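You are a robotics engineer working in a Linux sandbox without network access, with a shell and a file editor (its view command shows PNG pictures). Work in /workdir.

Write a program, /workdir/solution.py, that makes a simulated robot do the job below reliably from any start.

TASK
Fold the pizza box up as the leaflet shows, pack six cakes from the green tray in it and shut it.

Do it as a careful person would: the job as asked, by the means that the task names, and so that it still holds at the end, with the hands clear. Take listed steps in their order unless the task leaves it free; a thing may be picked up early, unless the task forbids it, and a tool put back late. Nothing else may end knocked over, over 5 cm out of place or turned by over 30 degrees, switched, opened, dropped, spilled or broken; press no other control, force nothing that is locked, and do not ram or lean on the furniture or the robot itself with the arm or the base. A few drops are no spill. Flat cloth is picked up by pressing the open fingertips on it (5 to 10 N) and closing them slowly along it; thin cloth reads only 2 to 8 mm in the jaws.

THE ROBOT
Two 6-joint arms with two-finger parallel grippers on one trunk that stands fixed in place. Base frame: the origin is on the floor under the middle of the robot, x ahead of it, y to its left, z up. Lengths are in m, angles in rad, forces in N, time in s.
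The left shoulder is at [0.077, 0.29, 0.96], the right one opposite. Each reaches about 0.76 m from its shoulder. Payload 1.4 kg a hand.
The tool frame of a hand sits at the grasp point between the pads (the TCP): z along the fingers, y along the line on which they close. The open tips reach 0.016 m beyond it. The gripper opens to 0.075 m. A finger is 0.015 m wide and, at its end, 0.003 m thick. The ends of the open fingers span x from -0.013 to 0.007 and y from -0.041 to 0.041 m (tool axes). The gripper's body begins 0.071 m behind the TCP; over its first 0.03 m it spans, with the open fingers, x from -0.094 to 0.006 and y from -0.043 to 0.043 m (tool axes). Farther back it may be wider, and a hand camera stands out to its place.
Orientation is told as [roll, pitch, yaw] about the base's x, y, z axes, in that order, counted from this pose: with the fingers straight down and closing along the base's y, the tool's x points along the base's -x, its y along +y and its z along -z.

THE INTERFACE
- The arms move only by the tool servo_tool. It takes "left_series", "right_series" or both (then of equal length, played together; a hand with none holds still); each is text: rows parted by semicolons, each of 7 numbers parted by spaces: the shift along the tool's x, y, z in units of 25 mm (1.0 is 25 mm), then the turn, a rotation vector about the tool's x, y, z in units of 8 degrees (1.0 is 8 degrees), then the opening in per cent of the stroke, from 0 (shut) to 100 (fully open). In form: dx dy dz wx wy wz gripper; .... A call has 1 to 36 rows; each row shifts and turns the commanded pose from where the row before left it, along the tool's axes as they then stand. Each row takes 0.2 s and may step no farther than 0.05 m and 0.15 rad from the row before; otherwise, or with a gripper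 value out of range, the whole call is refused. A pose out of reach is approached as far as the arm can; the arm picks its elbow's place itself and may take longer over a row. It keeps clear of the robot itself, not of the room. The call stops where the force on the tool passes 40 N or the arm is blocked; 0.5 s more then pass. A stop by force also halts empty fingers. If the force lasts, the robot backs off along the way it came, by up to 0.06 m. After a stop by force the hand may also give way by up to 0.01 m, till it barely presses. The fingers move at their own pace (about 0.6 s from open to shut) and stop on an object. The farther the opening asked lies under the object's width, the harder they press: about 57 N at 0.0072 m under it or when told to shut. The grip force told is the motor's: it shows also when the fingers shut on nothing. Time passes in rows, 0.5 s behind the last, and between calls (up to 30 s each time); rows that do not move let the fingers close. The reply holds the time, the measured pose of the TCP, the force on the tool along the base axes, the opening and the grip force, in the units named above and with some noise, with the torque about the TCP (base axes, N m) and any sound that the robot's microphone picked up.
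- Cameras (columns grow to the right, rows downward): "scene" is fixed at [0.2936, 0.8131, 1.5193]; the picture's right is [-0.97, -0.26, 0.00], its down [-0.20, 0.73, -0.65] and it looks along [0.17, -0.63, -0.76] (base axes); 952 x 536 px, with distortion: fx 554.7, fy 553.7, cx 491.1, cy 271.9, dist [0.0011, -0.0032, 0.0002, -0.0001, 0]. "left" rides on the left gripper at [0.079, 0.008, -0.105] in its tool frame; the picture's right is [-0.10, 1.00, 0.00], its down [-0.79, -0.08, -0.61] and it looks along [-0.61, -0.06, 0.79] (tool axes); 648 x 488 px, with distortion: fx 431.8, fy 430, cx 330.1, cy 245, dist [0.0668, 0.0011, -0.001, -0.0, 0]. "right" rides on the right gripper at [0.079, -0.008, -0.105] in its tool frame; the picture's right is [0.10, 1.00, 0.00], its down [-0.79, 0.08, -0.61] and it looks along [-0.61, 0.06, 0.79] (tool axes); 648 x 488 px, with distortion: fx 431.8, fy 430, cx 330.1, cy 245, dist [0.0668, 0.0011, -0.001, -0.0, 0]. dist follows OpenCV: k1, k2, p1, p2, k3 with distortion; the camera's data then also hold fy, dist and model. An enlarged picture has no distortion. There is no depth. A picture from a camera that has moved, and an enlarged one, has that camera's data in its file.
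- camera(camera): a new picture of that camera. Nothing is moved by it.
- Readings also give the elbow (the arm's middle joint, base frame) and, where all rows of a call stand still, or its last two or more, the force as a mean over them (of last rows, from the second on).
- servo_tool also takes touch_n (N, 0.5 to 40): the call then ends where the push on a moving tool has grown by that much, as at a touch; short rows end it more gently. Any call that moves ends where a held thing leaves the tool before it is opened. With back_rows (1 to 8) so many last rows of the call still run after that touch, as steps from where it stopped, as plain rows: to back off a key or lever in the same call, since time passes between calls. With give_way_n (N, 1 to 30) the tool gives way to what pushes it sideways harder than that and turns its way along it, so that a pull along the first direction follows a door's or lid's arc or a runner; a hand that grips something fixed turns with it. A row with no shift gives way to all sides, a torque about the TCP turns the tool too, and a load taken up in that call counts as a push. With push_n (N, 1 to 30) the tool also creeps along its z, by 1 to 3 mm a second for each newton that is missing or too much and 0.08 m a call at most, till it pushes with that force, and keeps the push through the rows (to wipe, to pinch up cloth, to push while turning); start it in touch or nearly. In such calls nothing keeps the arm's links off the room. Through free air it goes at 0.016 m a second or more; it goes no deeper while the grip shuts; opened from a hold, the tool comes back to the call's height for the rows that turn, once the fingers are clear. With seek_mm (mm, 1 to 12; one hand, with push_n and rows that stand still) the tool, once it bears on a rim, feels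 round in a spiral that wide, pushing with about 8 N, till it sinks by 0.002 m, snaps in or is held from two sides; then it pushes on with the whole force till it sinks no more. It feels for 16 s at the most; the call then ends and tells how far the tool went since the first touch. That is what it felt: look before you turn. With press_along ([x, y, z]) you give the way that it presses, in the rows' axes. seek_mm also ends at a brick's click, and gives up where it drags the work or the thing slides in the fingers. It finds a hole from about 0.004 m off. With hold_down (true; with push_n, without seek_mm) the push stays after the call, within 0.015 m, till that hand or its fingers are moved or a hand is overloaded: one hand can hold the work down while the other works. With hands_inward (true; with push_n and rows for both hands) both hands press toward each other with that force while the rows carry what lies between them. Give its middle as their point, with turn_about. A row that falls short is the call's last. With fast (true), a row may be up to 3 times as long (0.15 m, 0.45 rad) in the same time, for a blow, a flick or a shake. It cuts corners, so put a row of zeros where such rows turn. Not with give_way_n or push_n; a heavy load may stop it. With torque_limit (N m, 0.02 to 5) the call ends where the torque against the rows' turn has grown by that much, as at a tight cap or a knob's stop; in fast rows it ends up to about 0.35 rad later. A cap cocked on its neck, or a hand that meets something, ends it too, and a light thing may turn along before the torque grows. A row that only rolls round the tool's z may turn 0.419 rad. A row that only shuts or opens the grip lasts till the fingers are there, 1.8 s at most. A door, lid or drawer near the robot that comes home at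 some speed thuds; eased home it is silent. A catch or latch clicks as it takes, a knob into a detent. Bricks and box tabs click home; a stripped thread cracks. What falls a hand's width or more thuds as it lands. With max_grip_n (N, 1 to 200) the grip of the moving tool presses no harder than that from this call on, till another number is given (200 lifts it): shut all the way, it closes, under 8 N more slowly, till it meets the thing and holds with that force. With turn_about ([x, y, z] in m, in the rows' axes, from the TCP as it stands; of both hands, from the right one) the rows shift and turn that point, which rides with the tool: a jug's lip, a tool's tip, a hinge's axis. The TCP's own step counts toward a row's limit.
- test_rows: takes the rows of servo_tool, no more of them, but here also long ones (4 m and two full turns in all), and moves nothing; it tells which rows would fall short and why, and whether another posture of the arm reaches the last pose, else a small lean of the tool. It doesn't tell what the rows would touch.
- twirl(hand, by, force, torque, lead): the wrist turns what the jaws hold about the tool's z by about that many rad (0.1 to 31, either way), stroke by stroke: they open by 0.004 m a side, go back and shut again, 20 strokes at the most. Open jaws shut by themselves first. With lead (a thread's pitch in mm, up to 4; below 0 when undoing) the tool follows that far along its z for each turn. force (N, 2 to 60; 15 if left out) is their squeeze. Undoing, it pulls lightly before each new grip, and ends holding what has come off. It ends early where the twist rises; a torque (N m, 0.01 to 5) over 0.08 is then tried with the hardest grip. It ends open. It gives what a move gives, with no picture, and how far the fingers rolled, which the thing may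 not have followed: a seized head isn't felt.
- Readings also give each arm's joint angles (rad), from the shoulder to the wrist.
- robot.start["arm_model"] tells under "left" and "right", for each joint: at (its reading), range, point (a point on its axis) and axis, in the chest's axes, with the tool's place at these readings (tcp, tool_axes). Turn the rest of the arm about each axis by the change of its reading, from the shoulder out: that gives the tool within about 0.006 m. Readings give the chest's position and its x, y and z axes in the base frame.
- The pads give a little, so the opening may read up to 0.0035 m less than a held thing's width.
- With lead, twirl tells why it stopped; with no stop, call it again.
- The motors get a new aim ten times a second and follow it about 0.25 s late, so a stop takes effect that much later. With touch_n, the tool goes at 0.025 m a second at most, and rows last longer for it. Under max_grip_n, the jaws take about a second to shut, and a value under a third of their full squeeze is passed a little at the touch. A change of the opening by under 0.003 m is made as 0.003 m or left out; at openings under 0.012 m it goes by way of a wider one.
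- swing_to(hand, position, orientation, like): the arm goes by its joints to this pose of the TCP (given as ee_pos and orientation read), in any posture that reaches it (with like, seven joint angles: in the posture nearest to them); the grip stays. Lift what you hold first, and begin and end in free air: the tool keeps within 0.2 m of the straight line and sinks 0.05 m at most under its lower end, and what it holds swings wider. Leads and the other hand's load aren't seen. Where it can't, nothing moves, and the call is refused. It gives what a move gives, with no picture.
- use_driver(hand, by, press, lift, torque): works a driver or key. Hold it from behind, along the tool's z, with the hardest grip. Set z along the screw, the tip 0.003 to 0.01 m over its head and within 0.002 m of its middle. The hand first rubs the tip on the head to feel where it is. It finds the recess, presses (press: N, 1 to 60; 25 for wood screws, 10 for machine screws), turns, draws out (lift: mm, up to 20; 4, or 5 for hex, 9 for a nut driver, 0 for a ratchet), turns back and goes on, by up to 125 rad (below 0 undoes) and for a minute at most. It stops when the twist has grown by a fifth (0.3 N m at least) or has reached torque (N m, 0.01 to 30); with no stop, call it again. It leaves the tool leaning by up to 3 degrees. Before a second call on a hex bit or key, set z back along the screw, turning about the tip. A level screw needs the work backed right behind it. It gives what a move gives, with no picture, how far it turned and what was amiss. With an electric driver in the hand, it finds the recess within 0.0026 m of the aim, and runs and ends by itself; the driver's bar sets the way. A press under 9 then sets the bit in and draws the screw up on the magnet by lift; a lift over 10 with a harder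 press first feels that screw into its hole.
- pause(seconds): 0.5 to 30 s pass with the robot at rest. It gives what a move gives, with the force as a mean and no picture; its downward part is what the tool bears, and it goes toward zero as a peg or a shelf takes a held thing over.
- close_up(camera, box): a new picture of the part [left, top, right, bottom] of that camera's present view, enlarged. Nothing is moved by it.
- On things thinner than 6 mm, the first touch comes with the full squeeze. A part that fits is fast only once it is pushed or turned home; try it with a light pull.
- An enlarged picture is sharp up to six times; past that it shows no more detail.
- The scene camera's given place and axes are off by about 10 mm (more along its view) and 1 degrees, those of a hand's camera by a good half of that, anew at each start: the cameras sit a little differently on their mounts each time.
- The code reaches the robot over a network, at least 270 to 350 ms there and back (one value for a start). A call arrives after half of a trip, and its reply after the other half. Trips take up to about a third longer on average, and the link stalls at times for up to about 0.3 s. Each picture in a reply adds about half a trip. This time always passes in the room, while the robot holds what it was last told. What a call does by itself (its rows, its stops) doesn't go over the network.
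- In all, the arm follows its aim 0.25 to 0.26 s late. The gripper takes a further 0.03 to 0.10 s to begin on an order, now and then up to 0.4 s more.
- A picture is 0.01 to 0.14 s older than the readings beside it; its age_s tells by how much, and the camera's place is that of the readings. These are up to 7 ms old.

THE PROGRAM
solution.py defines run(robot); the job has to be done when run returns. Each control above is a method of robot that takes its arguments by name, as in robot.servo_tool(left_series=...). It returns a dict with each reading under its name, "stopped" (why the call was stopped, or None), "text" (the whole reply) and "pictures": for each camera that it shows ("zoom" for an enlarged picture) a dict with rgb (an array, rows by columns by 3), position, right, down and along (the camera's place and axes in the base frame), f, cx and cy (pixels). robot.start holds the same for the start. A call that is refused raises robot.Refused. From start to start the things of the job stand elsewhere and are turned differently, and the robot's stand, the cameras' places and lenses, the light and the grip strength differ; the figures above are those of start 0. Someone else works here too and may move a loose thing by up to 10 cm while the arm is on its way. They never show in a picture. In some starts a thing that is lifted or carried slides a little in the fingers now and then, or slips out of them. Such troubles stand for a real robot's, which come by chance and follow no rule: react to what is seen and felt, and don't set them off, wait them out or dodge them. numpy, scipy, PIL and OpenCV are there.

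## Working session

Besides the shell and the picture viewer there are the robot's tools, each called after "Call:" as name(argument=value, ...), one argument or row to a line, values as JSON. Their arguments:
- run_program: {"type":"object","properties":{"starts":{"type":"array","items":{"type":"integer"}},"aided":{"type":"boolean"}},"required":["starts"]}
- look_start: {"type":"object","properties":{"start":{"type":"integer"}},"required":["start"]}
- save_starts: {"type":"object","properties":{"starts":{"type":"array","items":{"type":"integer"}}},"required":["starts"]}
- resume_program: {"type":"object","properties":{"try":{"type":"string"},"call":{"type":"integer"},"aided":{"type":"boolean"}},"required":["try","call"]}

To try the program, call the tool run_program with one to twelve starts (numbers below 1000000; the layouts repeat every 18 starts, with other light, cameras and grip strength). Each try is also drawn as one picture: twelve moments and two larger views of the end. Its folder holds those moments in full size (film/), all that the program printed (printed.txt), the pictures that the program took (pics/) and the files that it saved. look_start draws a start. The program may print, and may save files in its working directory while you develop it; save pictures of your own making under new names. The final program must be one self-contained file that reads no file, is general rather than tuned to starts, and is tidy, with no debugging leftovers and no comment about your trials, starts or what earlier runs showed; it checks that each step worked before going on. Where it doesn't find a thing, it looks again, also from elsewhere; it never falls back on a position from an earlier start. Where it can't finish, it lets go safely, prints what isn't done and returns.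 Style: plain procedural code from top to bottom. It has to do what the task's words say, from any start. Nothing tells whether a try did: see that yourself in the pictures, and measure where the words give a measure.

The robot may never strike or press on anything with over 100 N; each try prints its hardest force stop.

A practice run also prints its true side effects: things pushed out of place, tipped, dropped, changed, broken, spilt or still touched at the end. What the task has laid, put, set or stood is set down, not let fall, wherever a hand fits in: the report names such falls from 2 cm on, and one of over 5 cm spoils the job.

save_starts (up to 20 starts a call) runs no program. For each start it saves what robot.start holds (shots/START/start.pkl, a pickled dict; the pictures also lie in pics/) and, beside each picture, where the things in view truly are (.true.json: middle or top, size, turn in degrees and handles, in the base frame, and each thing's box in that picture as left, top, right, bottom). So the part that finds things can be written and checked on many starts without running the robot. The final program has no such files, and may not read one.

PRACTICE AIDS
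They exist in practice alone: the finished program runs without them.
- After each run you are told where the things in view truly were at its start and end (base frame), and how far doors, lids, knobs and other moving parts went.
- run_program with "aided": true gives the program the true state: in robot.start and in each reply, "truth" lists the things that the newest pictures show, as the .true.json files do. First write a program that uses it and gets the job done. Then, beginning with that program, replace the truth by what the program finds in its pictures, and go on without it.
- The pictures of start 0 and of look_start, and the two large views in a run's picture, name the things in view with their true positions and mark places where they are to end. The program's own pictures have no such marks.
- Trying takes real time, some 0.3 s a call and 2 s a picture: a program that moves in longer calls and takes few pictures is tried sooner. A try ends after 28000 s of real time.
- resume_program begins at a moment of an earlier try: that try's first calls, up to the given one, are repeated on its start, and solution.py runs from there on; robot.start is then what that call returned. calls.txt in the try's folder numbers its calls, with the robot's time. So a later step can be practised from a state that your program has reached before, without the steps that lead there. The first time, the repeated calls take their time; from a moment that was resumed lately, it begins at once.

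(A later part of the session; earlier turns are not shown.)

```bash
cd /workdir && cat dev/mot.py dev/act.py
```

```text
S = {}
FRICTION = np.array([0.0035, 0.015, 0.011, 0.012, 0.009, 0.008])
FLEX = np.array([0.0005, 0.0005, 0.00025])


def pose(tip, R, grip=0.0, push=(0, 0, 0), twist=(0, 0, 0)):
    """What a hand is to do: fingertip place, axes, opening (m), and the force and torque it is to exert."""
    return np.array(tip, float), R, grip, np.array([*push, *twist], float)


def measured(hand):
    return true_pose(hand, *read_pose(S['reply'], hand))


def resync(hand, grip):
    S['aim', hand] = pose(*measured(hand), grip)
    S['sent', hand] = read_pose(S['reply'], hand)
    S['slack', hand] = np.zeros(6)


def begin(robot):
    S['robot'], S['reply'] = robot, robot.start
    for hand in HANDS:
        resync(hand, min(0.075, robot.start[hand + '_grip_width']))


def readings(hand, aim):
    """The joint readings at which the hand truly is at this pose, and their margin to a limit."""
    q, margin = joints(hand, aim[0] - X[hand][6:9], aim[1])
    q = q - X[hand][:6]
    return q, min(margin + 0.1, joints(hand, *chain(hand, q)[:2])[1])


def strained(hand, aim, slack=0.0):
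    """The pose to ask of the soft arm so that it comes to `aim` and pushes as wanted there."""
    q = readings(hand, (aim[0] + FLEX * aim[3][:3], aim[1]))[0]
    tip, _, points, axes = chain(hand, q)
    torque = np.cross(axes, tip - points) @ aim[3][:3] + axes @ aim[3][3:]
    return pose(*chain(hand, q + torque / STIFFNESS + slack)[:2], aim[2])


def command(hand, aim):
    moved = readings(hand, aim)[0] - readings(hand, S['aim', hand])[0]
    S['slack', hand] = np.clip(S['slack', hand] + 3 * moved, -FRICTION, FRICTION)
    return strained(hand, aim, S['slack', hand])[:2]


def between(a, b, step, turn):
    w = Rotation.from_matrix(a[1].T @ b[1]).as_rotvec()
    n = int(np.ceil(max(1e-6, np.linalg.norm(b[0] - a[0]) / step, np.linalg.norm(w) / turn, np.linalg.norm(b[3][:3] - a[3][:3]) / 3)))
    return [(a[0] + (b[0] - a[0]) * k, a[1] @ Rotation.from_rotvec(w * k).as_matrix(), a[2] + (b[2] - a[2]) * k, a[3] + (b[3] - a[3]) * k)
            for k in np.arange(1, n + 1) / n]


def through(hand, poses, step=0.03, turn=0.1):
    poses = [S['aim', hand], *poses]
    return [p for a, b in zip(poses, poses[1:]) for p in between(a, b, step, turn)]


def row(hand, aim):
    (a, A), (b, B) = S['sent', hand], command(hand, aim)
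    shift = A.T @ (b - B @ TIP - a + A @ TIP)
    turn = Rotation.from_matrix(A.T @ B).as_rotvec()
    part = min(1.0, 0.049 / max(np.linalg.norm(shift), 1e-9), 0.148 / max(np.linalg.norm(turn), 1e-9))
    B = A @ Rotation.from_rotvec(turn * part).as_matrix()
    S['sent', hand], S['aim', hand] = (a - A @ TIP + A @ shift * part + B @ TIP, B), aim
    return ' '.join('%.5f' % x for x in [*shift * part / 0.025, *np.degrees(turn * part) / 8, np.clip(aim[2] / 0.00075, 0, 100)])


def play(paths, **options):
    """Runs the hands along their lists of poses; False if the robot stopped or fell short."""
    n = max(len(path) for path in paths.values())
    paths = {hand: path + path[-1:] * (n - len(path)) for hand, path in paths.items()}
    check(paths)
    for i in range(0, n, 36):
        series = {hand + '_series': ';'.join(row(hand, aim) for aim in path[i:i + 36]) for hand, path in paths.items()}
        reply = S['reply'] = S['robot'].servo_tool(**series, **options)
        log()
        if reply['stopped'] or 'commanded pose' in reply['text'] or 'out of reach' in reply['text']:
            for hand in paths:
                if reply['stopped'] or hand + ' hand' in reply['text']:
                    resync(hand, S['aim', hand][2])
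            return False
    return True


def go(hand, *poses, step=0.03, turn=0.1, wait=0, **options):
    return play({hand: through(hand, poses, step, turn) + [poses[-1]] * wait}, **options)


FINGER_BALLS = [(-0.003, 0.003, -0.006, 0.006), (-0.012, 0.007, -0.03, 0.011), (-0.012, 0.012, -0.062, 0.016), (-0.04, 0.01, -0.062, 0.014),
                (-0.072, 0.01, -0.075, 0.013), (-0.01, 0.025, -0.095, 0.018), (-0.075, 0.025, -0.095, 0.018)]
HAND_BALLS = [(x, y, -0.105, 0.021) for x in (-0.014, -0.074) for y in (-0.024, 0.024)] + [
    (-0.044, 0, -0.135, 0.032), (-0.044, 0, -0.17, 0.034), (0.087, 0, -0.13, 0.024), (0.04, 0, -0.135, 0.01)]


def spheres(hand, aim):
    """Balls (x, y, z, radius) that cover the arm at this pose, from the fingertips to the shoulder."""
    tip, R, gap = aim[:3]
    _, _, points, axes = chain(hand, joints(hand, tip, R)[0])
    balls = np.array([(x, side * (y + gap / 2), z, r) for x, y, z, r in FINGER_BALLS for side in (-1, 1)] + HAND_BALLS)
    balls[:, :3] = tip + balls[:, :3] @ R.T
    arm = [points[4] + axes[4] * 0.05 * np.sign(axes[4] @ (points[1] - points[0] + UP * 0.02))]
    arm += [points[k] + (points[k - 1] - points[k]) * (i + 1) / n for k, n in ((4, 2), (3, 6), (2, 6)) for i in range(n)]
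    return np.vstack([balls, np.c_[arm, np.full(len(arm), 0.036)]])


def claimed(hand, aim):
    """The balls where the robot takes the arm to be when it is sent to this pose."""
    return spheres(hand, strained(hand, aim))


def apart(a, b):
    return (cdist(a[:, :3], b[:, :3]) - a[:, 3:] - b[:, 3]).min()


def off_card(balls, frames=None):
    turns, shifts = frames or panel_frames()
    local = np.einsum('kji,nkj->nki', turns, balls[:, None, :3] - shifts)
    return (np.linalg.norm(local - np.clip(local, *BOUNDS), axis=2) - balls[:, 3:]).min()


def off_trunk(balls, rise=0.0):
    """The room between the balls and the trunk's front plate, also while they rise by so much."""
    return (np.hypot(np.maximum(balls[:, 0] - 0.16, 0), np.maximum(abs(balls[:, 2] + rise / 2 - 0.865) - 0.025 - rise / 2, 0)) - balls[:, 3])[:-8].min()


GAZE = unit([-0.36, 0.0, 0.93])
EYE = np.array([0.079, 0.0, -0.121])
OPEN = 0.075
PARK = {'left': np.array([0.2, 0.56, 1.0]), 'right': np.array([0.28, -0.3, 0.92])}


def facing(x):
    """Axes of an upright tool whose x points this way."""
    return np.array([unit(x), cross(-UP, unit(x)), -UP]).T


def outward(hand, point):
    return unit((point - SHOULDER[hand]) * [1, 1, 0])


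def on_box(u, v, z=0.0):
    origin, B = box_frame()
    return origin + B @ [u, v, z]


def margin(hand, *poses):
    return min(readings(hand, aim)[1] for aim in poses)


def eased(hand, aim, pivot=None, limit=60):
    """The pose, leaned toward the shoulder about its tip or a pivot as far as the arm needs to reach it."""
    pivot = aim[0] if pivot is None else pivot
    turns = (rot(cross(outward(hand, aim[0]), UP), lean) for lean in range(0, limit + 1, 2))
    poses = ((pivot + T @ (aim[0] - pivot), T @ aim[1], *aim[2:]) for T in turns)
    return next((p for p in poses if margin(hand, p) > 0.05), aim)


def viewing(hand, point, R, distance=0.3):
    return eased(hand, pose(point - R @ (EYE + GAZE * distance), R, OPEN), point)


def other(hand):
    return HANDS[hand == 'left']


def raised(hand, aim, height):
    return eased(hand, pose([*aim[0][:2], max(aim[0][2], TABLE + height)], aim[1], aim[2]))


def parked(hand):
    return pose(PARK[hand], facing(-outward(hand, PARK[hand])), S['aim', hand][2])


def route(hand, aim):
    """A way through free air to this pose, and the room that it leaves beyond what is needed."""
    start, rest, frames = pose(*S['aim', hand][:3]), claimed(other(hand), S['aim', other(hand)]), panel_frames()

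    def room(p):
        balls = spheres(hand, p)
        return np.array([apart(claimed(hand, p), rest) - 0.04, off_card(balls, frames) - 0.025, off_trunk(balls) - 0.015,
                         (balls[:, 2] - balls[:, 3]).min() - TABLE - 0.05, margin(hand, p) * 0.1])

    excused = np.minimum(np.minimum(room(start), room(aim)) - 0.003, 0)
    best = -np.inf, None
    for stops in [[]] + [[raised(hand, p, height) for p in (start, aim)] for height in (0.15, 0.22, 0.3)] + [
            [raised(hand, start, height), parked(hand), raised(hand, aim, height)] for height in (0.1, 0.3)]:
        q = [joints(hand, *p[:2])[0] for p in [start, *stops, aim]]
        way = [pose(*chain(hand, a + (b - a) * k)[:2], aim[2]) for a, b in zip(q, q[1:])
               for k in np.linspace(0, 1, 2 + int(np.linalg.norm((b - a) * [1.3, 1.3, 1, 1, 1, 1]) / 0.13))[1:]]
        best = max(best, (min((room(p) - excused).min() for p in way), way), key=lambda option: option[0])
        if best[0] >= 0:
            break
    return best[::-1]


def park(hand):
    go(hand, *route(hand, parked(hand))[0], step=0.045, turn=0.145)


def make_room(hand, aim, needed=False):
    """Parks the other arm if it is idle and in the way of this pose."""
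    idle = S['aim', other(hand)]
    if not idle[3].any() and (needed or apart(claimed(hand, aim), claimed(other(hand), idle)) < 0.033):
        park(other(hand))


def travel(hand, aim, *then, **options):
    """Goes to a pose through free air, and on through further poses in straight lines."""
    make_room(hand, aim, route(hand, aim)[1] < 0)
    way, room = route(hand, aim)
    if room < -0.005: print('  tight route', hand, round(room * 1000))
    return go(hand, *way, *then, step=0.045, turn=0.145, **options)


def picture(name):
    reply = {**S['reply'], **S['robot'].camera(camera=name)}
    logpic(name, reply)
    return reply


def zoomed(point, size):
    """An enlarged view of the scene camera round this point."""
    x, y = project(S['scene'], point)
    half = size * S['scene']['f'] / np.linalg.norm(point - S['scene']['position'])
    box = np.clip([x - 1.77 * half, y - half, x + 1.77 * half, y + half], 0, [951, 535] * 2)
    reply = {**S['reply'], **S['robot'].close_up(camera='scene', box=box.astype(int).tolist())}
    logpic('zoom', reply)
    return view_of('scene', reply['pictures']['zoom'], reply)


def survey(hand, shots, scene=None):
    """Calibrates an arm from pictures of the box, each given as (u, v, roll, lean sideways, lean to the shoulder)."""
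    replies = []
    for u, v, roll, sideways, back in shots:
        point = on_box(u / 1000, v / 1000)
        out = outward(hand, point)
        aim = viewing(hand, point, rot(out, sideways) @ rot(cross(out, UP), back) @ rot(UP, roll) @ facing(-out))
        if aim[0][0] > 0.26 and travel(hand, aim, wait=1):
            replies.append(picture(hand))
    quality = calibrate(hand, replies, scene)
    S['aim', hand] = pose(*measured(hand), OPEN)
    print('calibrated', hand, len(replies), round(quality, 2), np.round(X[hand] * 1000))
    return quality


def crease(name, place):
    """A point on the table under a panel's hinge, the way from its parent to it, and its width."""
    outline = PANELS[name][1]
    along = unit(outline[1] - outline[0])
    out = cross(UP, along)
    point = (outline[0] + outline[1]) / 2 + np.abs(along) * place
    return on_box(*point[:2]), box_frame()[1] @ out, ((outline - outline[0]) @ out).max()
```

```bash
cd /workdir && cat dev/two.py
```

```text
SPRINGBACK = [0, 13, 17, 29, 40, 54, 71, 102, 119, 144, 160], [0, 0, 3, 10, 16, 24, 34, 51, 63, 79, 94]
CREASE_MOMENT = 1.3


class Trouble(Exception):
    pass


def springs_back(name, peak):
    X[name] = np.maximum(X[name], np.interp(peak, *SPRINGBACK))


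def lift(hand, height=0.075):
    aim = pose(*S['aim', hand][:3])
    above = raised(hand, aim, max(height, aim[0][2] - TABLE + 0.04))
    make_room(hand, above)
    go(hand, aim, above)


def hovering(hand, aim, distance=0.08):
    return eased(hand, pose(aim[0] - aim[1][:, 2] * distance, *aim[1:3]))


def hardest(hand, aim, direction, most=18.0):
    """The hardest push this way that the soft arm gives at this pose without taking itself for blocked."""
    (a, A, *_), (b, B, *_) = (strained(hand, pose(*aim[:3], unit(direction) * force)) for force in (0, 10))
    return unit(direction) * min(most, 1.0 / np.linalg.norm(b - a), 3.6 / Rotation.from_matrix(A.T @ B).magnitude())


def stances(hand, spots, against):
    """Poses in which the shut fingers can press on the card at these spots, each with its merit."""
    frames, found = panel_frames(), []
    for u, v in spots:
        point = on_box(u, v, 0.003)
        out = outward(hand, point)
        for back, sideways, roll in itertools.product((-15, 0, 15, 28, 40), (-30, -15, 0, 15, 30), range(-100, 101, 40)):
            aim = pose(point, rot(cross(out, UP), back) @ rot(out, sideways) @ rot(UP, roll) @ facing(-out))
            reach = margin(hand, aim)
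            if reach > 0.05:
                balls = spheres(hand, aim)
                room = min(off_card(balls[2:], frames), 0.015) + min(off_trunk(balls, 0.1), 0.02) + min((balls[14:, 2] - balls[14:, 3]).min() - TABLE, 0.05)
                if room > 0.06 and off_card(balls[2:], frames) > 0.004:
                    aim = pose(*aim[:3], against + hardest(hand, aim, -UP))
                    found.append((min(reach, 0.25) * 0.15 - np.hypot(back, sideways) * 0.0002 + 2 * room - 0.003 * aim[3][2], aim))
    return found


def team_up(works, spots, against):
    """The best pair of a work, given as (hand, merit, poses, particulars), and a hold for the other hand."""
    pairs, frames = [], panel_frames()
    for hand in {work[0] for work in works}:
        holder = other(hand)
        holds = [(merit, aim, claimed(holder, raised(holder, aim, 0.075)), np.vstack([claimed(holder, aim), spheres(holder, aim)]))
                 for merit, aim in stances(holder, spots, against)]
        rated = [(merit + np.interp(margin(hand, *poses), [-1, 0.04, 0.2], [-2, 0.012, 0.06]) + 3 * min(off_card(spheres(hand, poses[1])[8:], frames), 0.012), poses, how)
                 for worker, merit, poses, how in works if worker == hand]
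        for merit, poses, how in sorted(rated, key=lambda work: -work[0])[:14]:
            waiting, busy = claimed(hand, poses[0]), np.vstack([claimed(hand, p) for p in poses])
            merit += 2 * min(min(off_trunk(spheres(hand, p), 0.05) for p in poses), 0.02)
            for worth, aim, over, down in holds:
                spin = max(abs(cross(p[0] - aim[0], p[3])[2]) for p in poses)
                room = min(apart(over, waiting), apart(down, busy), 0.045)
                pairs.append((merit + worth + 3 * room - 0.2 * max(spin - 0.25, 0), hand, how, aim, poses))
    _, hand, how, aim, poses = max(pairs, key=lambda pair: pair[0])
    plan_info(hand, how, aim, poses)
    return hand, how, aim, poses[0]


def press(hand, aim):
    go(hand, raised(hand, aim, 0.018))
    return go(hand, pose(*aim[:3]), pose(*aim[:3], UP * aim[3][2] * 0.7), aim, step=0.006)


def get_ready(works, spots, against=np.zeros(3)):
    """Brings both hands over their places and looks; returns the working hand, the particulars of its work and the hold."""
    hand, how, stance, first = team_up(works, spots, against)
    travel(hand, first)
    travel(other(hand), raised(other(hand), stance, 0.075))
    look()
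    return hand, how, stance


def section(name, place, sign, sideways, way=1):
    """An upright plane across a crease of the base: a point under the crease, the way outward, the axes of a tool that closes in it."""
    outline = PANELS[name][1]
    along = unit(outline[1] - outline[0])
    out = box_frame()[1] @ cross(UP, along) * way
    R = rot(out, sideways) @ facing(sign * cross(out, UP))
    return on_box(*((outline[0] + outline[1]) / 2 + np.abs(along) * place)[:2], max(-0.006 * R[2, 0], 0.01 * R[2, 0])), out, R


def finger(plane, s, z, push=0.0, down=0.0, gap=0.07, lean=4.0, which=1):
    """The pose that has the outer fingertip (or the inner one) at s beyond the crease and z over the table, and pushes inward and down."""
    point, out, R = plane
    T = rot(cross(UP, out), lean)
    return pose(point + out * s + UP * z - which * T @ out * gap / 2, T @ R, gap, -out * push - UP * down)


def fingertip(hand, plane, which=1):
    """Where that fingertip has got to in the plane."""
    point, out, _ = plane
    tip, R = measured(hand)
    tip = tip - FLEX * S['aim', hand][3][:3] + which * R[:, 1] * np.sign(R[:, 1] @ out) * S['reply'][hand + '_grip_width'] / 2
    return np.array([out, UP]) @ (tip - point)


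def catch_path(plane, width, force, resistance):
    """Carries an edge up by friction till the crease has given way."""
    path = []
    for a in np.radians(33) * np.linspace(0, 1, 23) ** 1.35:
        along, across = force * np.cos(a), resistance * min(1, 0.12 + a / 0.24)
        path.append(finger(plane, width * np.cos(a), width * np.sin(a), along * np.cos(a) + across * np.sin(a), along * np.sin(a) - across * np.cos(a)))
    return path


def feel_table(hand, plane, s):
    """Sets the outer finger on the table and returns the plane with the height that it felt."""
    go(hand, finger(plane, s, 0.015))
    go(hand, finger(plane, s, 0), finger(plane, s, 0, 0, 4), step=0.006, wait=1); info('table', hand, plane)
    return plane[0] + UP * np.clip(fingertip(hand, plane)[1], -0.006, 0.008), *plane[1:]


def break_crease(name, width, way, force, places, spots):
    """Lifts the edge that lies this far from a crease, outward or across the base, while the other hand holds the card down beyond it."""
    resistance = CREASE_MOMENT * np.linalg.norm(np.diff(PANELS[name][1][:2], axis=0)) / width + 0.2
    works = []
    for hand, *how in itertools.product(HANDS, places, (-1, 1), range(-36, 37, 6), [way]):
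        plane = section(name, *how)
        works.append((hand, -0.001 * abs(how[2]) - 0.1 * abs(how[0]), [eased(hand, finger(plane, width + 0.01, 0.08)), *catch_path(plane, width, force, resistance)[::11]], how))
    hand, how, stance = get_ready(works, spots, plane[1] * force * 0.45)
    press(other(hand), stance)
    point, out, R = plane = feel_table(hand, section(name, *how), width + 0.01)
    go(hand, finger(plane, width, 0, 3, 2), finger(plane, width, 0, force, 2), step=0.005, wait=2); info('edge', hand, plane)
    plane = point + out * np.clip(fingertip(hand, plane)[0] - width, -0.006, 0.006), out, R
    path = catch_path(plane, width, force, resistance)
    play({hand: path}); info('carried', hand, plane)
    s, z = fingertip(hand, plane)
    if np.hypot(s, z) > width - 0.013:
        springs_back(name, np.degrees(np.arctan2(z, s)))
        play({hand: path[-2:4:-2] + [finger(plane, width + 0.012, 0.012)]})
    let_go(); true_angles(); show('broken r%.0f' % (np.hypot(s, z) * 1000))


def sweep_pose(plane, width, angle, resistance):
    """Holds a flap at this angle: up to upright with the finger's face behind its edge, from there with the tip on its back."""
    a = np.radians(angle)
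    depth = np.interp(angle, [90, 130], [0.014, 0.009])
    if angle <= 90:
        push = resistance * np.interp(angle, [20, 90], [1.6, 1])
        return finger(plane, width * np.cos(a) + 0.001, max(0.002, width * np.sin(a) - depth), push, (push * np.sin(a) - resistance) * np.cos(a),
                      np.interp(angle, [50, 90], [0.07, 0.03]))
    radius, force = width - depth, resistance * width / (width - depth)
    return finger(plane, radius * np.cos(a) + HALF_CARD * np.sin(a), HALF_CARD + radius * np.sin(a) - HALF_CARD * np.cos(a),
                  force * np.sin(a), -force * np.cos(a), 0.03)


def last_push(hand, plane, width, peak, resistance):
    """A side that is to stay upright has to be pressed hard against its stop."""
    aim = sweep_pose(plane, width, peak, resistance)
    return pose(*aim[:3], hardest(hand, aim, -0.42 * plane[1] - UP, 15.0)) if peak > 130 else aim


def raise_flap(name, width, peak, places, spots):
    """Raises a flap of the base whose edge is off the table while the other hand holds the base down."""
    resistance = CREASE_MOMENT * np.linalg.norm(np.diff(PANELS[name][1][:2], axis=0)) / width
    works = []
    for hand, *how in itertools.product(HANDS, places, (-1, 1), range(-36, 37, 6)):
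        plane = section(name, *how)
        poses = [eased(hand, finger(plane, width + 0.01, 0.08)), finger(plane, 0.02, width + 0.035, gap=0.04), *(sweep_pose(plane, width, a, resistance) for a in (10, 50, 90)), last_push(hand, plane, width, peak, resistance)]
        works.append((hand, -0.001 * abs(how[2]) - 0.1 * abs(how[0]), poses, how))
    hand, how, stance = get_ready(works, spots, plane[1] * resistance * 0.7)
    press(other(hand), stance)
    now = X[name][0]
    plane = feel_table(hand, section(name, *how), width * np.cos(np.radians(now)) + 0.01)
    go(hand, *(sweep_pose(plane, width, a, resistance * min(1, 0.1 + (a - now) / 25)) for a in np.linspace(now, min(peak - 6, 138), 24)),
       last_push(hand, plane, width, peak, resistance), step=0.02, wait=3)
    for _ in range(4):
        if peak > 130 and fingertip(hand, plane)[1] > 0.0245:
            info('dwell', hand, plane); go(hand, S['aim', hand], wait=2)
    s, z = fingertip(hand, plane)
    reached = np.degrees(np.arctan2(z - HALF_CARD, s) - HALF_CARD / width); info('reached %.0f F%.0f' % (reached, np.linalg.norm(S['aim', hand][3])), hand, plane)
    springs_back(name, reached)
    now = X[name][0]
    go(hand, *(sweep_pose(plane, width, a, resistance * k) for a, k in zip(np.linspace(reached, min(now, 90), 6), np.linspace(1, 0, 6))),
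       finger(plane, width * np.cos(np.radians(now)) + 0.014, width * np.sin(np.radians(now)) - 0.008, gap=0.04)); info('off', hand, plane)
    let_go(); true_angles(); show(name)


def let_go():
    hands = sorted(HANDS, key=lambda hand: -S['aim', hand][3][2])
    go(hands[1], pose(*S['aim', hands[1]][:3], -UP * 3))
    for hand in hands:
        lift(hand)


def break_side(where):
    sign = 1 if where == 'far' else -1
    break_crease(where + ' side', 0.2539, -1, 6, (-0.045, -0.015, 0.015), [(sign * 0.119, v) for v in (-0.06, -0.035, -0.01, 0.015)])


def fold_side(where):
    sign = 1 if where == 'near' else -1
    raise_flap(where + ' side', 0.0509, 148, (-0.045, -0.015, 0.015), [(sign * u, v) for u in (0.055,) for v in (-0.06, -0.035, -0.01, 0.015)])


def grasping(hand, name, point, R, gap, angles):
    """The pose of a hand that holds a panel by its faces; point and axes are told for the flat blank."""
    turns, shifts = panel_frames(angles)
    k = NAMES.index(name)
    return eased(hand, pose(turns[k] @ point + shifts[k], turns[k] @ R, gap), limit=10)


def bend_tab(hands, name, point, into, peak, spots):
    """Takes an ear or a wing by its faces, the fingers pointing about this way along it, and turns it in about its crease."""
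    now, outline = X[name][0], PANELS[name][1]
    axis = unit(outline[1] - outline[0])
    works = []
    for hand, sign, ahead, tilt in itertools.product(hands, (-1, 1), (0, -12, 12, 24), (0, -12, 12, 24)):
        R = rot(UP, tilt * np.sign(into @ axis)) @ np.array([cross(sign * UP, into), sign * UP, into]).T
        spot = point + cross(UP, axis) * 0.004 * np.sign(R[:, 0] @ cross(UP, axis))
        first = grasping(hand, name, spot, rot(axis, ahead) @ R, 0.035, {})
        poses = [hovering(hand, first, 0.06), first] + [grasping(hand, name, spot, R, 0, {name: a}) for a in np.linspace(now + max(ahead, 0), peak, 6)]
        works.append((hand, -0.0005 * (abs(ahead) + abs(tilt)), poses, (spot, R, ahead, tilt)))
    hand, (spot, R, ahead, _), stance = get_ready(works, spots)
    press(other(hand), stance)
    now = X[name][0]
    first = grasping(hand, name, spot, rot(axis, ahead) @ R, 0.035, {})
    go(hand, hovering(hand, first, 0.04), first, step=0.02, wait=1)
    go(hand, grasping(hand, name, spot, R, 0, {name: now + max(ahead, 0)}), wait=3); show('grip', [hand])
    go(hand, *(grasping(hand, name, spot, R, 0, {name: a}) for a in np.linspace(now + max(ahead, 0), peak, 20)), turn=0.14, wait=2); show('peak', [hand])
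    springs_back(name, peak)
    go(hand, *(grasping(hand, name, spot, R, 0, {name: a}) for a in np.linspace(peak, X[name][0], 8)), turn=0.14)
    go(hand, grasping(hand, name, spot, R, 0.025, {}), wait=2)
    let_go(); true_angles(); show(name)


def fold_ear(where, end):
    u, v = (1 if where == 'far' else -1), (1 if end == 'back' else -1)
    spots = [(-u * 0.07, -0.17), (-u * 0.03, -0.17)] if end == 'front' else [(-u * 0.04, -0.035), (0, -0.035)]
    bend_tab(['left'], '%s %s ear' % (where, end), np.array([u * 0.127, v * 0.116, HALF_CARD]), np.array([-u, 0.0, 0.0]), 148, spots)


def tip_base(name):
    """Breaks the crease of the front or back wall: one hand holds that wall flat, the other lifts the base by a side."""
    v = 1 if name == 'back wall' else -1

    def path(hand, where, place, sign, tilt):
        u = 1 if where == 'far' else -1
        R = rot(UP, tilt) @ np.array([(0, -sign * u, 0), (0, 0, sign), (-u, 0, 0)]).T
        tip, R = grasping(hand, where + ' side', np.array([u * 0.132, place, HALF_CARD]), R, 0, {})[:2]
        point, out, _ = section(name, 0, 1, 0)
        turns = [(rot(cross(UP, out), a), min(1, a / 14)) for a in np.linspace(0, 40, 13)]
        return [pose(tip, R, 0.035)] + [eased(hand, pose(point + T @ (tip - point), T @ R, 0, T @ UP * 2.8 * k), limit=10) for T, k in turns]

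    works = []
    for hand, *how in itertools.product(HANDS, ('near', 'far'), (-0.025 * v, -0.055 * v), (-1, 1), (-30, -15, 0, 15, 30)):
        poses = path(hand, *how)
        works.append((hand, -0.0005 * abs(how[3]), [hovering(hand, poses[0], 0.06), *poses[::5], poses[-1]], how))
    hand, how, stance = get_ready(works, [(0, v * 0.099)])
    press(other(hand), stance)
    poses = path(hand, *how)
    go(hand, hovering(hand, poses[0], 0.04), poses[0], step=0.02, wait=1)
    go(hand, poses[1], wait=3); show('grip', [hand])
    go(hand, *poses[1:], wait=2); show('tipped', [hand])
    springs_back(name, 27)
    go(hand, *poses[-2:0:-1])
    go(hand, poses[0], wait=2)
    let_go(); true_angles(); show(name)


def raise_front():
    tip_base('front wall')
    raise_flap('front wall', 0.1065, 90, (-0.02, 0, 0.02), [(u, 0.025) for u in (-0.04, -0.015, 0.015, 0.04)])


def roll_pose(plane, wall, fold, moment, gap=0.03):
    """The inner finger holds the inner wall bent over by `fold` from the front wall, pressing as steeply as friction lets it."""
    w, f, radius = np.radians(wall), np.radians(wall + fold), 0.044
    steep = f + np.radians(np.interp(fold, [0, 25, 80, 105], [0, 17, 17, 5]))
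    return finger(plane, 0.051 * np.cos(w) + radius * np.cos(f) + 0.003 * np.sin(f), HALF_CARD + 0.051 * np.sin(w) + radius * np.sin(f) - HALF_CARD * np.cos(f),
                  moment / radius * np.sin(steep), -moment / radius * np.cos(steep), gap, np.interp(wall + fold, [110, 165], [10, -8]), -1)


def tuck_pose(plane, fold):
    """Bends the inner wall down by this angle with the inner finger while the outer one backs the front wall."""
    f = np.radians(fold)
    s = -0.004 - 0.037 * np.cos(f) - HALF_CARD * np.sin(f)
    return finger(plane, s, 0.0525 - 0.037 * np.sin(f) + HALF_CARD * np.cos(f), np.interp(fold, [0, 25, 50], [-1, -2, 0]), np.interp(fold, [0, 45, 80], [8.5, 6, 3]),
                  np.interp(fold, [25, 50], [0.016, 0.003]) - s, np.interp(fold, [0, 25], [-8, 0]), -1)


def roll_path(plane):
    """Breaks the wall top's crease against the ears, lets them spring back, and rolls the inner wall over them and down."""
    now, width = X['front wall'][0], 0.1065
    path = [finger(plane, width * np.cos(np.radians(now)) + 0.022, width * np.sin(np.radians(now)) - 0.016, 0, 0, 0.03, 10, -1)]
    for knots, n in [([(now + 5, 0, 0.02), (86, 5, 0.13)], 8), ([(88, 10, 0.18), (91, 27, 0.28), (90, 70, 0.29)], 12),
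                     ([(88, 62, 0.2), (66, 36, 0.06)], 4), ([(70, 44, 0.1), (80, 72, 0.28), (80, 102, 0.36, 0.055)], 12)]:
        knots = np.array([(*knot, 0.03)[:4] for knot in knots])
        path += [roll_pose(plane, *(np.interp(k, np.arange(len(knots)), column) for column in knots.T)) for k in np.linspace(0, len(knots) - 1, n)]
    return path + [tuck_pose(plane, fold) for fold in np.linspace(5, 80, 16)]


def roll_front():
    works = []
    for hand, *how in itertools.product(HANDS, (-0.03, 0, 0.03), (-1, 1), range(-42, 43, 6)):
        path = roll_path(section('front wall', *how))
        works.append((hand, -0.001 * abs(how[2]) - 0.1 * abs(how[0]), [raised(hand, path[0], 0.12)] + path[::9] + path[-1:], how))
    hand, how, stance = get_ready(works, [(u, v) for u in (-0.05, 0, 0.05) for v in (0.02, 0.04)], box_frame()[1][:, 1] * -2)
    plane = section('front wall', *how)
    press(other(hand), stance)
    path = roll_path(plane)
    go(hand, raised(hand, path[0], 0.12), path[0], wait=1); info('behind', hand, plane, -1)
    for i in range(1, len(path), 4):
        go(hand, *path[i:i + 4]); info('roll %.0f' % (S['reply'][hand + '_grip_width'] * 1000), hand, plane, -1)
    go(hand, finger(plane, -0.0035, 0.015, 0, 3, 0.006, 0, 0), wait=6, max_grip_n=30); info('shut %.1f' % (S['reply'][hand + '_grip_width'] * 1000), hand, plane, -1)
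    go(hand, finger(plane, -0.0035, 0.015, 0, 0, 0.03, 0, 0), wait=3, max_grip_n=200); info('open', hand, plane, -1)
    lift(hand, 0.13); let_go(); true_angles(); show('rolled')
```

```bash
cd /workdir && cat dev/see.py dev/dbg.py dev/e19.py dev/e20.py dev/mock.py
```

```text
ARM_DOUBT = np.array([0.025, 0.015, 0.015, 0.04, 0.05, 0.08, 0.012, 0.012, 0.012, 0.005, 0.005, 0.005, 0.012, 0.012, 0.012])
SCENE_DOUBT = np.array([0.01, 0.01, 0.02, 0.018, 0.018, 0.018])
WOBBLE = np.array([0.001, 0.001, 0.001, 0.005, 0.005, 0.005])
BOX_DOUBT = np.array([0.05, 0.05, 0.3])
CUBE = np.array([(x, y, z) for x in (-1, 1) for y in (-1, 1) for z in (-1, 1)])
FINGER = np.array([(0.006, -0.001, 0.001), (0.006, 0.004, 0.001), (-0.012, 0.004, 0.001), (-0.012, -0.001, 0.001), (0.008, -0.003, -0.076),
                   (0.008, 0.027, -0.076), (-0.085, -0.003, -0.072), (-0.085, 0.02, -0.072), (0.008, 0.027, -0.065)])
FINGER_ENDS = np.array([(0.005, -0.0395, 0.0), (0.005, 0.0395, 0.0)])
FINGER_OUTLINES = [[(-50, 62), (-38, 48), (-6, 2), (0, 0), (6, 2), (12, 24), (13, 64)], [(-4, 66), (-8, 24), (-6, 3), (0, 0), (7, 3), (45, 51), (60, 64)]]


def read_pose(reply, hand):
    R = Rotation.from_euler('xyz', reply[hand + '_orientation']).as_matrix() @ DOWN
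    return np.array(reply[hand + '_ee_pos']) + R @ TIP, R


def true_pose(hand, tip, R):
    tip, R = chain(hand, joints(hand, tip, R)[0] + X[hand][:6])[:2]
    return tip + X[hand][6:9], R


def blot(view, points):
    hull = cv2.convexHull(np.clip(project(view, points), -9999, 9999).astype(np.int32))
    cv2.fillPoly(view['open'], [hull], 0)
    cv2.polylines(view['open'], [hull], True, 0, 16)


def view_of(name, picture, reply):
    """A picture with what is needed to place its camera, an image in which card is brighter than table, and a mask of the robot."""
    view = dict(picture, name=name, axes=np.array([picture['right'], picture['down'], picture['along']], float).T)
    view['logs'] = np.log(cv2.GaussianBlur(np.asarray(picture['rgb'], np.float32), (0, 0), 1.0) + 5)
    view['cardness'] = view['logs'] @ np.float32([-0.5, 1.0, 0.5])
    view['open'] = np.zeros(view['cardness'].shape, np.float32)
    view['open'][4:-4, 4:-4] = 1
    if name in HANDS:
        view['tool'] = read_pose(reply, name)
        view['open'][410:] = 0
    for hand in [name] if name in HANDS else HANDS:
        tip, R = true_pose(hand, *read_pose(reply, hand))
        for sign in (-1, 1):
            blot(view, tip + ((FINGER + [0, reply[hand + '_grip_width'] / 2, 0]) * [1, sign, 1]) @ R.T)
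        if name == 'scene':
            blot(view, tip + (CUBE * [0.1, 0.075, 0.04] + [0, 0, -0.125]) @ R.T)
            points = [*chain(hand, joints(hand, tip, R)[0])[2][1:5], tip + R @ [-0.044, 0, -0.12]]
                blot(view, np.vstack([a + CUBE * 0.037, b + CUBE * 0.037]))
    return view


def lens(view):
    """Place and axes of a view's camera under the present estimates."""
    position, axes = np.array(view['position'], float), view['axes']
    seat = X[view['name']][-6:] + X['wobble']
    position, axes = position + axes @ seat[:3], axes @ turned(seat[3:])
    if view['name'] in HANDS:
        tip, R = true_pose(view['name'], *view['tool'])
        change = R @ view['tool'][1].T
        position, axes = tip + change @ (position - view['tool'][0]), change @ axes
    return position, axes


def project(view, points):
    position, axes = lens(view)
    q = (points - position) @ axes
    xy = q[..., :2] / np.maximum(q[..., 2:], 0.01)
    k = view.get('dist', (0, 0))
    r2 = np.minimum((xy ** 2).sum(-1, keepdims=True), 2.0)
    return xy * (1 + k[0] * r2 + k[1] * r2 ** 2) * [view['f'], view.get('fy', view['f'])] + [view['cx'], view['cy']]


def sample(image, pixels):
    flat = np.clip(pixels, -9999, 9999).reshape(-1, pixels.shape[-2], 2).astype(np.float32)
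    return cv2.remap(image, flat, None, cv2.INTER_LINEAR, borderMode=cv2.BORDER_REPLICATE).reshape(pixels.shape[:-1] + image.shape[2:])


def visible_rim(view, panels=NAMES):
    """The rim points of these panels, on the face turned to the camera, that no other panel hides."""
    eye = lens(view)[0]
    turns, shifts = panel_frames()
    eyes = np.einsum('nji,nj->ni', turns, eye - shifts)
    keep = np.isin(RIM_PANEL, [NAMES.index(name) for name in panels])
    points, inward, panel = RIM[keep].copy(), RIM_INWARD[keep], RIM_PANEL[keep]
    points[:, 2] += np.sign(eyes[panel, 2] - HALF_CARD) * HALF_CARD
    world = placed(points, panel)
    seen = np.ones(len(points), bool)
    for k, name in enumerate(NAMES):
        local = (world - shifts[k]) @ turns[k]
        part = (HALF_CARD - local[:, 2]) / (eyes[k, 2] - local[:, 2] + 1e-9)
        seen &= ~((panel != k) & (part > 0) & (part < 1) & inside(PANELS[name][1], local + part[:, None] * (eyes[k] - local)))
    points, inward, panel, world = points[seen], inward[seen], panel[seen], world[seen]
    pixels = project(view, world)
    tangent = project(view, placed(points + np.cross(inward, UP) * 0.001, panel)) - pixels
    normal = tangent[:, ::-1] * [-1, 1] / (np.linalg.norm(tangent, axis=1, keepdims=True) + 1e-9)
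    normal *= np.sign(((project(view, placed(points + inward * 0.001, panel)) - pixels) * normal).sum(1, keepdims=True))
    return points, panel, pixels, normal


def edge_strength(view, pixels, normal, width=1.5):
    """How clearly the picture steps up to card along the normal at these pixels, from 0 to 1."""
    along = normal[..., ::-1] * [-2, 2]
    step = sum(sample(view['cardness'], pixels + normal * width + k * along) - sample(view['cardness'], pixels - normal * width + k * along)
               for k in (-1, 0, 1)) / 3
    step = np.maximum(step, 0)
    return step / (step + 0.15) * sample(view['open'], pixels)


def match(view, reach):
    """Pairs the visible rim points with the picture's edges within reach (pixels)."""
    points, panel, pixels, normal = visible_rim(view)
    if not len(points):
        return view, points, panel, pixels, normal, 0
    offsets = np.arange(-reach, reach + 0.1, 0.5)
    strength = edge_strength(view, pixels[:, None] + normal[:, None] * offsets[:, None], normal[:, None])
    best = (strength * np.exp(-0.5 * (offsets / reach) ** 2 * (reach > 4))).argmax(1)
    good = (strength[np.arange(len(best)), best] > 0.28) & (best > 0) & (best < len(offsets) - 1)
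    expected = sample(view['open'], pixels[None]).sum()
    return view, points[good], panel[good], (pixels + normal * offsets[best][:, None])[good], normal[good], expected


def misfit(pairs):
    return np.concatenate([[]] + [((project(view, placed(points, panel)) - pixels) * normal).sum(1) for view, points, panel, pixels, normal, _ in pairs])


def solve(pairs, priors, scale=1.5, also=list):
    """Adjusts the estimates named in priors (name: (expected value, doubt)) to the paired points."""
    centre, doubt = (np.concatenate([np.broadcast_to(prior[k], X[name].shape) for name, prior in priors.items()]) for k in (0, 1))
    ends = np.cumsum([len(X[name]) for name in priors])[:-1]

    def residual(x):
        X.update(zip(priors, np.split(centre + x * doubt, ends)))
        error = misfit(pairs) / scale
        return np.concatenate([0.5 * np.sign(error) * np.sqrt(np.log1p(error ** 2)), x, also()])

    residual(least_squares(residual, (np.concatenate([X[name] for name in priors]) - centre) / doubt, max_nfev=12, xtol=1e-4).x)


def refine(views, doubts, reaches=(12, 7, 4, 3)):
    priors = {name: (X[name].copy(), doubt) for name, doubt in doubts.items()}
    for reach in reaches:
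        solve([match(view, reach) for view in views], priors, max(1.2, reach / 3))


def support(view):
    """How many rim points lie on edges of the picture, and what part of those in view that is."""
    pairs = match(view, 3)
    count = (np.abs(misfit([pairs])) < 2).sum()
    return count, count / max(pairs[-1], 1)


def search_box(view, shift, turn, step):
    """Puts the box where its rim fits the picture best, within this shift and turn."""
    points, panel, _, normal = visible_rim(view)
    pick = slice(None, None, 2)
    centre = box_frame()[0]
    world = placed(points, panel)[pick] - centre
    blur = np.clip(0.4 * step * view['f'] / np.linalg.norm(lens(view)[0] - centre), 1.5, 8)
    soft = cv2.GaussianBlur(view['cardness'], (0, 0), blur)
    slope = np.dstack(np.gradient(soft)[::-1]) * (2.5 * blur * view['open'][..., None])
    slope = (slope / (np.linalg.norm(slope, axis=2, keepdims=True) + 0.15)).astype(np.float32)
    steps = np.arange(-round(shift / step), round(shift / step) + 1) * step
    shifts = np.stack(np.meshgrid(steps, steps, [0.0]), -1).reshape(-1, 3)
    best = -1
    for angle in np.arange(-round(turn / step / 4), round(turn / step / 4) + 1) * step * 4:
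        base = centre + world @ turned(UP * angle).T
        direction = normal[pick] @ turned(UP * angle)[:2, :2]
        score = np.maximum((sample(slope, project(view, base + shifts[:, None])) * direction).sum(-1), -0.1).sum(1)
        if score.max() > best:
            best, change = score.max(), [*shifts[score.argmax()][:2], angle]
    X['box'] = X['box'] + change


def finger_pixels(hand, views):
    """Where the ends of the open fingers are in that hand's pictures."""
    slopes = [np.sqrt(sum((d ** 2).sum(2) for d in np.gradient(view['logs'], axis=(0, 1)))) for view in views]
    edges = sum(slope / (slope + 0.05) for slope in slopes).astype(np.float32)
    tip, R = true_pose(hand, *views[0]['tool'])
    sign = 1 if hand == 'left' else -1
    found = []
    for outline, (x, y) in zip(FINGER_OUTLINES[::sign], project(views[0], tip + FINGER_ENDS @ R.T).astype(int)):
        pattern = cv2.polylines(np.zeros((141, 141), np.float32), [np.int32(np.multiply(outline, [sign, 1]) + 70)], False, 1, 2)
        score = cv2.filter2D(edges, -1, pattern - cv2.GaussianBlur(pattern, (0, 0), 3))[y - 60:y + 61, x - 60:x + 61]
        found.append(np.add(cv2.minMaxLoc(score)[3], [x - 60, y - 60]))
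    return np.array(found)


def calibrate(hand, replies, scene):
    """Finds the arm's errors from its pictures of its fingers and the box; returns the part of the rim points that agree."""
    views = [view_of(hand, reply['pictures'][hand], reply) for reply in replies]
    ends = finger_pixels(hand, views)

    def fingers():
        tip, R = true_pose(hand, *views[0]['tool'])
        return (project(views[0], tip + FINGER_ENDS @ R.T) - ends).ravel() / 1.5

    priors = {hand: (0, ARM_DOUBT)}
    solve([], priors, also=fingers)
    views = [view_of(hand, reply['pictures'][hand], reply) for reply in replies]
    pairs = [match(scene, 3)] if scene else []
    if scene:
        priors.update(box=(X['box'].copy(), BOX_DOUBT), scene=(0, SCENE_DOUBT))
    for view in views:
        box = X['box']
        search_box(view, 0.04, 0.16, 0.005)
        refine([view], {'box': BOX_DOUBT, 'wobble': WOBBLE * 8}, (16, 10, 6, 3))
        if support(view)[1] > 0.6:
            pairs.append(match(view, 3))
        X['box'], X['wobble'] = box, np.zeros(6)
        for scale in (20, 3):
            solve(pairs, priors, scale, fingers)
    solve(pairs[:bool(scene)] + [match(view, 5) for view in views], priors, also=fingers)
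    return np.mean([support(view)[1] for view in views])


import pickle, copy
LOG = []
STRICT = True
PICS = []
np.set_printoptions(suppress=True, linewidth=200)
def dump():
    pickle.dump(dict(LOG=LOG, PICS=PICS), open('log.pkl', 'wb'))
def state():
    return copy.deepcopy(({k: v for k, v in S.items() if isinstance(k, tuple) or k == 'keep'}, X))
def log():
    r = S['reply']
    extra = [l for l in r['text'].split('\n') if not l.startswith(('time', 'left_', 'right_', 'chest', 'left joints', 'right joints', 'stops so far')) or 'stopped' in l]
    if ''.join(extra): print('  >>', ' '.join(extra)[:260])
    if 'out of reach' in r['text']:
        S['short'] = S.get('short', 0) + 1
        if S['short'] > 3: raise SystemError('too many short rows')
    if r['stopped'] and STRICT and 'left the tool' not in r['stopped']:
        LOG.append(({k: v for k, v in r.items() if k != 'pictures'}, *state())); dump(); raise SystemError('stopped')
    LOG.append(({k: v for k, v in r.items() if k != 'pictures'}, *state())); dump()
def logpic(name, r):
    if 'truth' in r: S['reply'] = dict(S['reply'], truth=r['truth'])
    PICS.append((name, {k: v for k, v in r.items() if k != 'pictures'}, *state())); dump()
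def truth():
    return {t['name'].replace('pizza box ', '').replace('left', 'near').replace('right', 'far').replace('lid wing', 'wing'): t for t in S['reply'].get('truth', []) if t['name'] != 'cake'}
def true_angles():
    if MOCK: return
    for n, t in truth().items():
        if n in X and 'now' in t: X[n] = np.array([float(t['now'])])
def show(tag='', hands=()):
    T = truth(); r = S['reply']; s = '%s t=%.0f' % (tag, r['time'] if 'time' in r else -1)
    if 'pizza box' in T:
        b = T['pizza box']; b = '%.0f,%.0f,%.0f/%s' % (*np.multiply(b['centre'][:2], 1000), b['yaw'], b['tilt'])
        if b != S.get('shownbox'): s += ' box ' + b
        S['shownbox'] = b
    ab = lambda n: ''.join(w[0] for w in n.split()).upper()
    s += ' ' + ' '.join('%s=%.0f' % (ab(n), t['now']) for n, t in T.items() if 'now' in t and abs(t['now'] - S.get('shown' + n, 0)) > 1.4 and not S.update({'shown' + n: t['now']}))
    for h in hands:
        p, R = measured(h); o, B = box_frame(); a = S['aim', h]
        s += ' | %s d%s r%s F%s g%.0f' % (np.round(B.T @ (p - o) * 1000).astype(int), np.round(B.T @ (p - a[0]) * 1000).astype(int), np.round(B.T @ Rotation.from_matrix(R @ a[1].T).as_rotvec(degrees=True)).astype(int), np.round(B.T @ r[h + '_wrist_force']).astype(int), r[h + '_grip_width'] * 1000)
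    print(s)
def at(uvz, R, g=0, push=(0, 0, 0)):
    o, B = box_frame()
    return pose(o + B @ np.array(uvz, float) / 1000, B @ R, g / 1000, B @ np.array(push, float))
def tool(yaw, lean_dir=0, lean=0):
    a = np.radians(lean_dir)
    return rot([-np.sin(a), np.cos(a), 0], lean) @ rot([0, 0, 1], yaw) @ DOWN
def setup(robot):
    begin(robot)
    S['scene'] = view_of('scene', robot.start['pictures']['scene'], robot.start)
    X['box'] = np.array([0.44, 0.18, 0.0]); search_box(S['scene'], 0.24, 0.9, 0.008)
    refine([S['scene']], {'box': BOX_DOUBT, 'scene': SCENE_DOUBT}, (7, 4, 3))
    survey('left', [(0, -90, 0, 0, 15), (60, -60, -85, 0, 25), (-60, 40, -85, 0, -15), (0, 110, 0, 30, 0), (0, 60, 0, -30, 0), (60, 200, 85, 0, 25), (-60, 100, 85, 0, -15), (0, 260, 0, 0, 0)], S['scene'])
def peek(hand, uvz, R, zoom=True):
    p = on_box(*np.array(uvz) / 1000)
    travel(hand, viewing(hand, p, R), wait=1)
    if zoom: zoomed(on_box(0, 0.04), 0.2)
    r = picture(hand); true_angles()
    v = view_of(hand, r['pictures'][hand], r)
    search_box(v, 0.03, 0.12, 0.004); refine([v], {'box': BOX_DOUBT, 'wobble': WOBBLE}, (10, 6, 3))
    print('peek', np.round(X['box'] * [1000, 1000, 57.3], 1), np.round(support(v), 2)); X['wobble'] = np.zeros(6)
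def resume(robot, run):
    import json
    D = pickle.load(open('/workdir/runs/%s/log.pkl' % run, 'rb'))
    r, St, Xs = min(D['LOG'], key=lambda l: abs(l[0]['time'] - robot.start['time']))
    print('resumed', r['time'], robot.start['time'])
    S.update(St); X.update(Xs); S['robot'], S['reply'] = robot, robot.start
    s0 = pickle.load(open('/workdir/shots/%s/start.pkl' % run.split('start')[1], 'rb'))
    S['scene'] = view_of('scene', s0['pictures']['scene'], s0); log()
MOCK = False
def check(paths):
    if not MOCK: return
    n = max(len(p) for p in paths.values()); P = {h: paths.get(h, [S['aim', h]] * n) for h in HANDS}
    c = [apart(spheres('left', strained('left', a)), spheres('right', strained('right', b))) for a, b in zip(P['left'], P['right'])]
    if min(c) < 0.03: import traceback; print('CLOSE %.0f at %d/%d' % (min(c) * 1000, np.argmin(c), n), list(paths), [f.name for f in traceback.extract_stack()[-6:-2]])
    for h, p in paths.items():
        m = [readings(h, a)[1] for a in p]
        if min(m) < 0.02: print('REACH', h, np.round(min(m), 2), np.argmin(m), n, np.round(joints(h, *p[np.argmin(m)][:2])[0], 2))
        low = min((C[14:, 2] - C[14:, 3]).min() for C in (spheres(h, a) for a in p)) - TABLE
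        if low < 0.03: print('LOW', h, round(low * 1000))
        d = [off_card(spheres(h, a)[8:]) for a in p]
        if min(d) < 0.006: print('CARD', h, round(min(d) * 1000), np.argmin(d), n)
        plate = min(off_trunk(spheres(h, a)) for a in p)
        if plate < 0.015: print('PLATE', h, round(plate * 1000))
NOVISION = False
def plan_info(hand, how, aim, poses):
    if not MOCK and not S.get('plans'): return
    h = other(hand); busy = np.vstack([spheres(hand, strained(hand, p)) for p in poses])
    hw = [x if isinstance(x, str) else round(float(x), 3) for x in how if np.ndim(x) == 0]
    print('plan', hand, hw, 'm%.2f' % margin(hand, *poses), '| hold', np.round(box_frame()[1].T @ (aim[0] - on_box(0, 0)) * 1000).astype(int)[:2], 'lean%.0f' % np.degrees(np.arccos(-aim[1][2, 2])), 'm%.2f' % margin(h, aim), 'apart%.0f' % (apart(spheres(h, strained(h, aim)), busy) * 1000), 'card%.0f' % (off_card(spheres(h, aim)[2:]) * 1000), 'F%.0f' % aim[3][2])
def info(tag, hand, plane, which=1):
    if MOCK: return
    F = S['reply'][hand + '_wrist_force']
    show('%s %s F%s' % (tag, np.round(fingertip(hand, plane, which) * 1000).astype(int), np.round(np.array([plane[1], UP]) @ F).astype(int)))
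def look():
    if MOCK: return
    views = []
    for h in HANDS:
        r = picture(h); true_angles(); views.append(view_of(h, r['pictures'][h], r))
    zoomed(on_box(0, 0.04, 0.03), 0.2); true_angles()
    b = truth()['pizza box']; t = np.array([*b['centre'][:2], np.radians(b['yaw'])]); t[2] = (t[2] + 1.57) % np.pi - 1.57
    X['box'] = t + S.get('gauge', [-0.004, -0.004, 0]); refine(views, {'box': np.array([0.003, 0.003, 0.02])}, (8, 5, 3))
    show('look %s %s' % (np.round((X['box'] - t) * [1000, 1000, 57.3], 1), np.round([support(v)[1] for v in views], 2)))


def run(robot):
    resume(robot, '024_start3'); true_angles(); S['verbose'] = True
    break_side('near'); break_side('far')
    fold_side('near'); fold_side('far'); fold_ear('near', 'front'); fold_ear('far', 'front')
    raise_front(); roll_front(); look()


def run(robot):
    resume(robot, '041_start3'); true_angles(); S['verbose'] = True
    X['near front ear'][0] = X['far front ear'][0] = 78
    raise_front(); roll_front(); look()
"""dry run: perfect arms, the box is drawn where the program believes it is"""
import sys,pickle,os,numpy as np,cv2
from scipy.spatial.transform import Rotation as Ro
os.chdir('/tmp'); G={'__name__':'sol'}; exec(compile(open('/workdir/solution.py').read(),'solution.py','exec'),G)
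class Robot:
    class Refused(Exception): pass
    def __init__(s,k):
        s.start=pickle.load(open(f'/workdir/shots/{k}/start.pkl','rb')); s.start.pop('truth',None); s.r={k:v for k,v in s.start.items() if k!='pictures'}; s.r.update(text='',stopped=None); s.t=0; s.n=0; s.pics=0
    def servo_tool(s,**k):
        s.n+=1
        for h in G['HANDS']:
            if h+'_series' in k:
                tip,R=G['read_pose'](s.r,h); p=tip-R@G['TIP']; rows=k[h+'_series'].split(';'); assert len(rows)<=36
                for row in rows:
                    x=np.array(row.split(),float); assert np.isfinite(x).all(); p=p+R@x[:3]*.025; R=R@G['turned'](np.radians(x[3:6]*8))
                s.r=dict(s.r,**{h+'_ee_pos':list(p),h+'_orientation':list(Ro.from_matrix(R@G['DOWN'].T).as_euler('xyz')),h+'_grip_width':x[6]*.00075})
        s.t+=len(rows)*.2+.9; s.r['time']=s.t; return dict(s.r,pictures={})
    def draw(s,c,name):
        im=np.zeros_like(c['rgb']); im[:]=(120,80,50); v=G['view_of'](name,dict(c,rgb=im),s.r); eye=G['lens'](v)[0]
        P=[G['placed'](o,np.full(len(o),k)) for k,(_,o) in enumerate(G['PANELS'].values())]
        for p in sorted(P,key=lambda p:-np.linalg.norm(p.mean(0)-eye)+10*p[:,2].mean()):
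            n=G['unit'](np.cross(p[1]-p[0],p[-1]-p[0])); cv2.fillPoly(im,[np.clip(G['project'](v,p),-9999,9999).round().astype(np.int32)],tuple(float(a*(.75+.25*abs(n[2]))) for a in (200,170,120)))
        if name!='scene':
            tip,R=G['read_pose'](s.r,name)
            for o,q in zip(G['FINGER_OUTLINES'][::1 if name=='left' else -1],G['project'](dict(v,name='scene'),tip+G['FINGER_ENDS']@R.T)): cv2.fillPoly(im,[np.int32(np.multiply(o,[1 if name=='left' else -1,1])+q)],(30,30,30))
        s.pics+=1; s.t+=.6; return dict(c,rgb=im)
    def camera(s,camera):
        c=dict(s.start['pictures'][camera])
        if camera!='scene':
            t0,R0=G['read_pose'](s.start,camera); t,R=G['read_pose'](s.r,camera); C=R@R0.T
            c['position']=t+C@(np.array(c['position'])-t0)
            for k in ('right','down','along'): c[k]=C@c[k]
        return dict(text='',stopped=None,pictures={camera:s.draw(c,camera)})
    def close_up(s,camera,box):
        c=dict(s.start['pictures'][camera]); k=952/(box[2]-box[0]); c.update(f=c['f']*k,fy=c['f']*k,cx=(c['cx']-box[0])*k,cy=(c['cy']-box[1])*k,dist=(0,0))
        return dict(text='',stopped=None,pictures={'zoom':s.draw(c,camera)})
    def pause(s,seconds): s.t+=seconds; return dict(s.r,pictures={})
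G['dump']=lambda:None; G['MOCK']=True; G['show']=G['info']=lambda t='',*a:print('-',t)
real_measured=G['measured']; G['measured']=lambda h: G['S']['aim',h][:2] if ('aim',h) in G['S'] and np.abs(G['S']['aim',h][3]).max()>0 else real_measured(h)
r=Robot(int(sys.argv[1]) if len(sys.argv)>1 else 3)
def fake(robot,run):
    D=pickle.load(open('/workdir/runs/%s/log.pkl'%run,'rb')); T=float([l.split()[1] for l in open('/workdir/runs/%s/calls.txt'%run) if l.split()[0]==sys.argv[2]][0])
    rr=min(D['LOG'],key=lambda l:abs(l[0]['time']-T))[0]; robot.start=dict(rr,pictures=robot.start['pictures']) ; s0=robot.start; robot.r=dict(rr,text='',stopped=None); robot.t=T; real(robot,run); robot.start=pickle.load(open(f'/workdir/shots/{sys.argv[1]}/start.pkl','rb'))
if len(sys.argv)>2: real=G['resume']; G['resume']=fake
G['run'](r); print('mock: time %.0f calls %d pics %d'%(r.t,r.n,r.pics))
```

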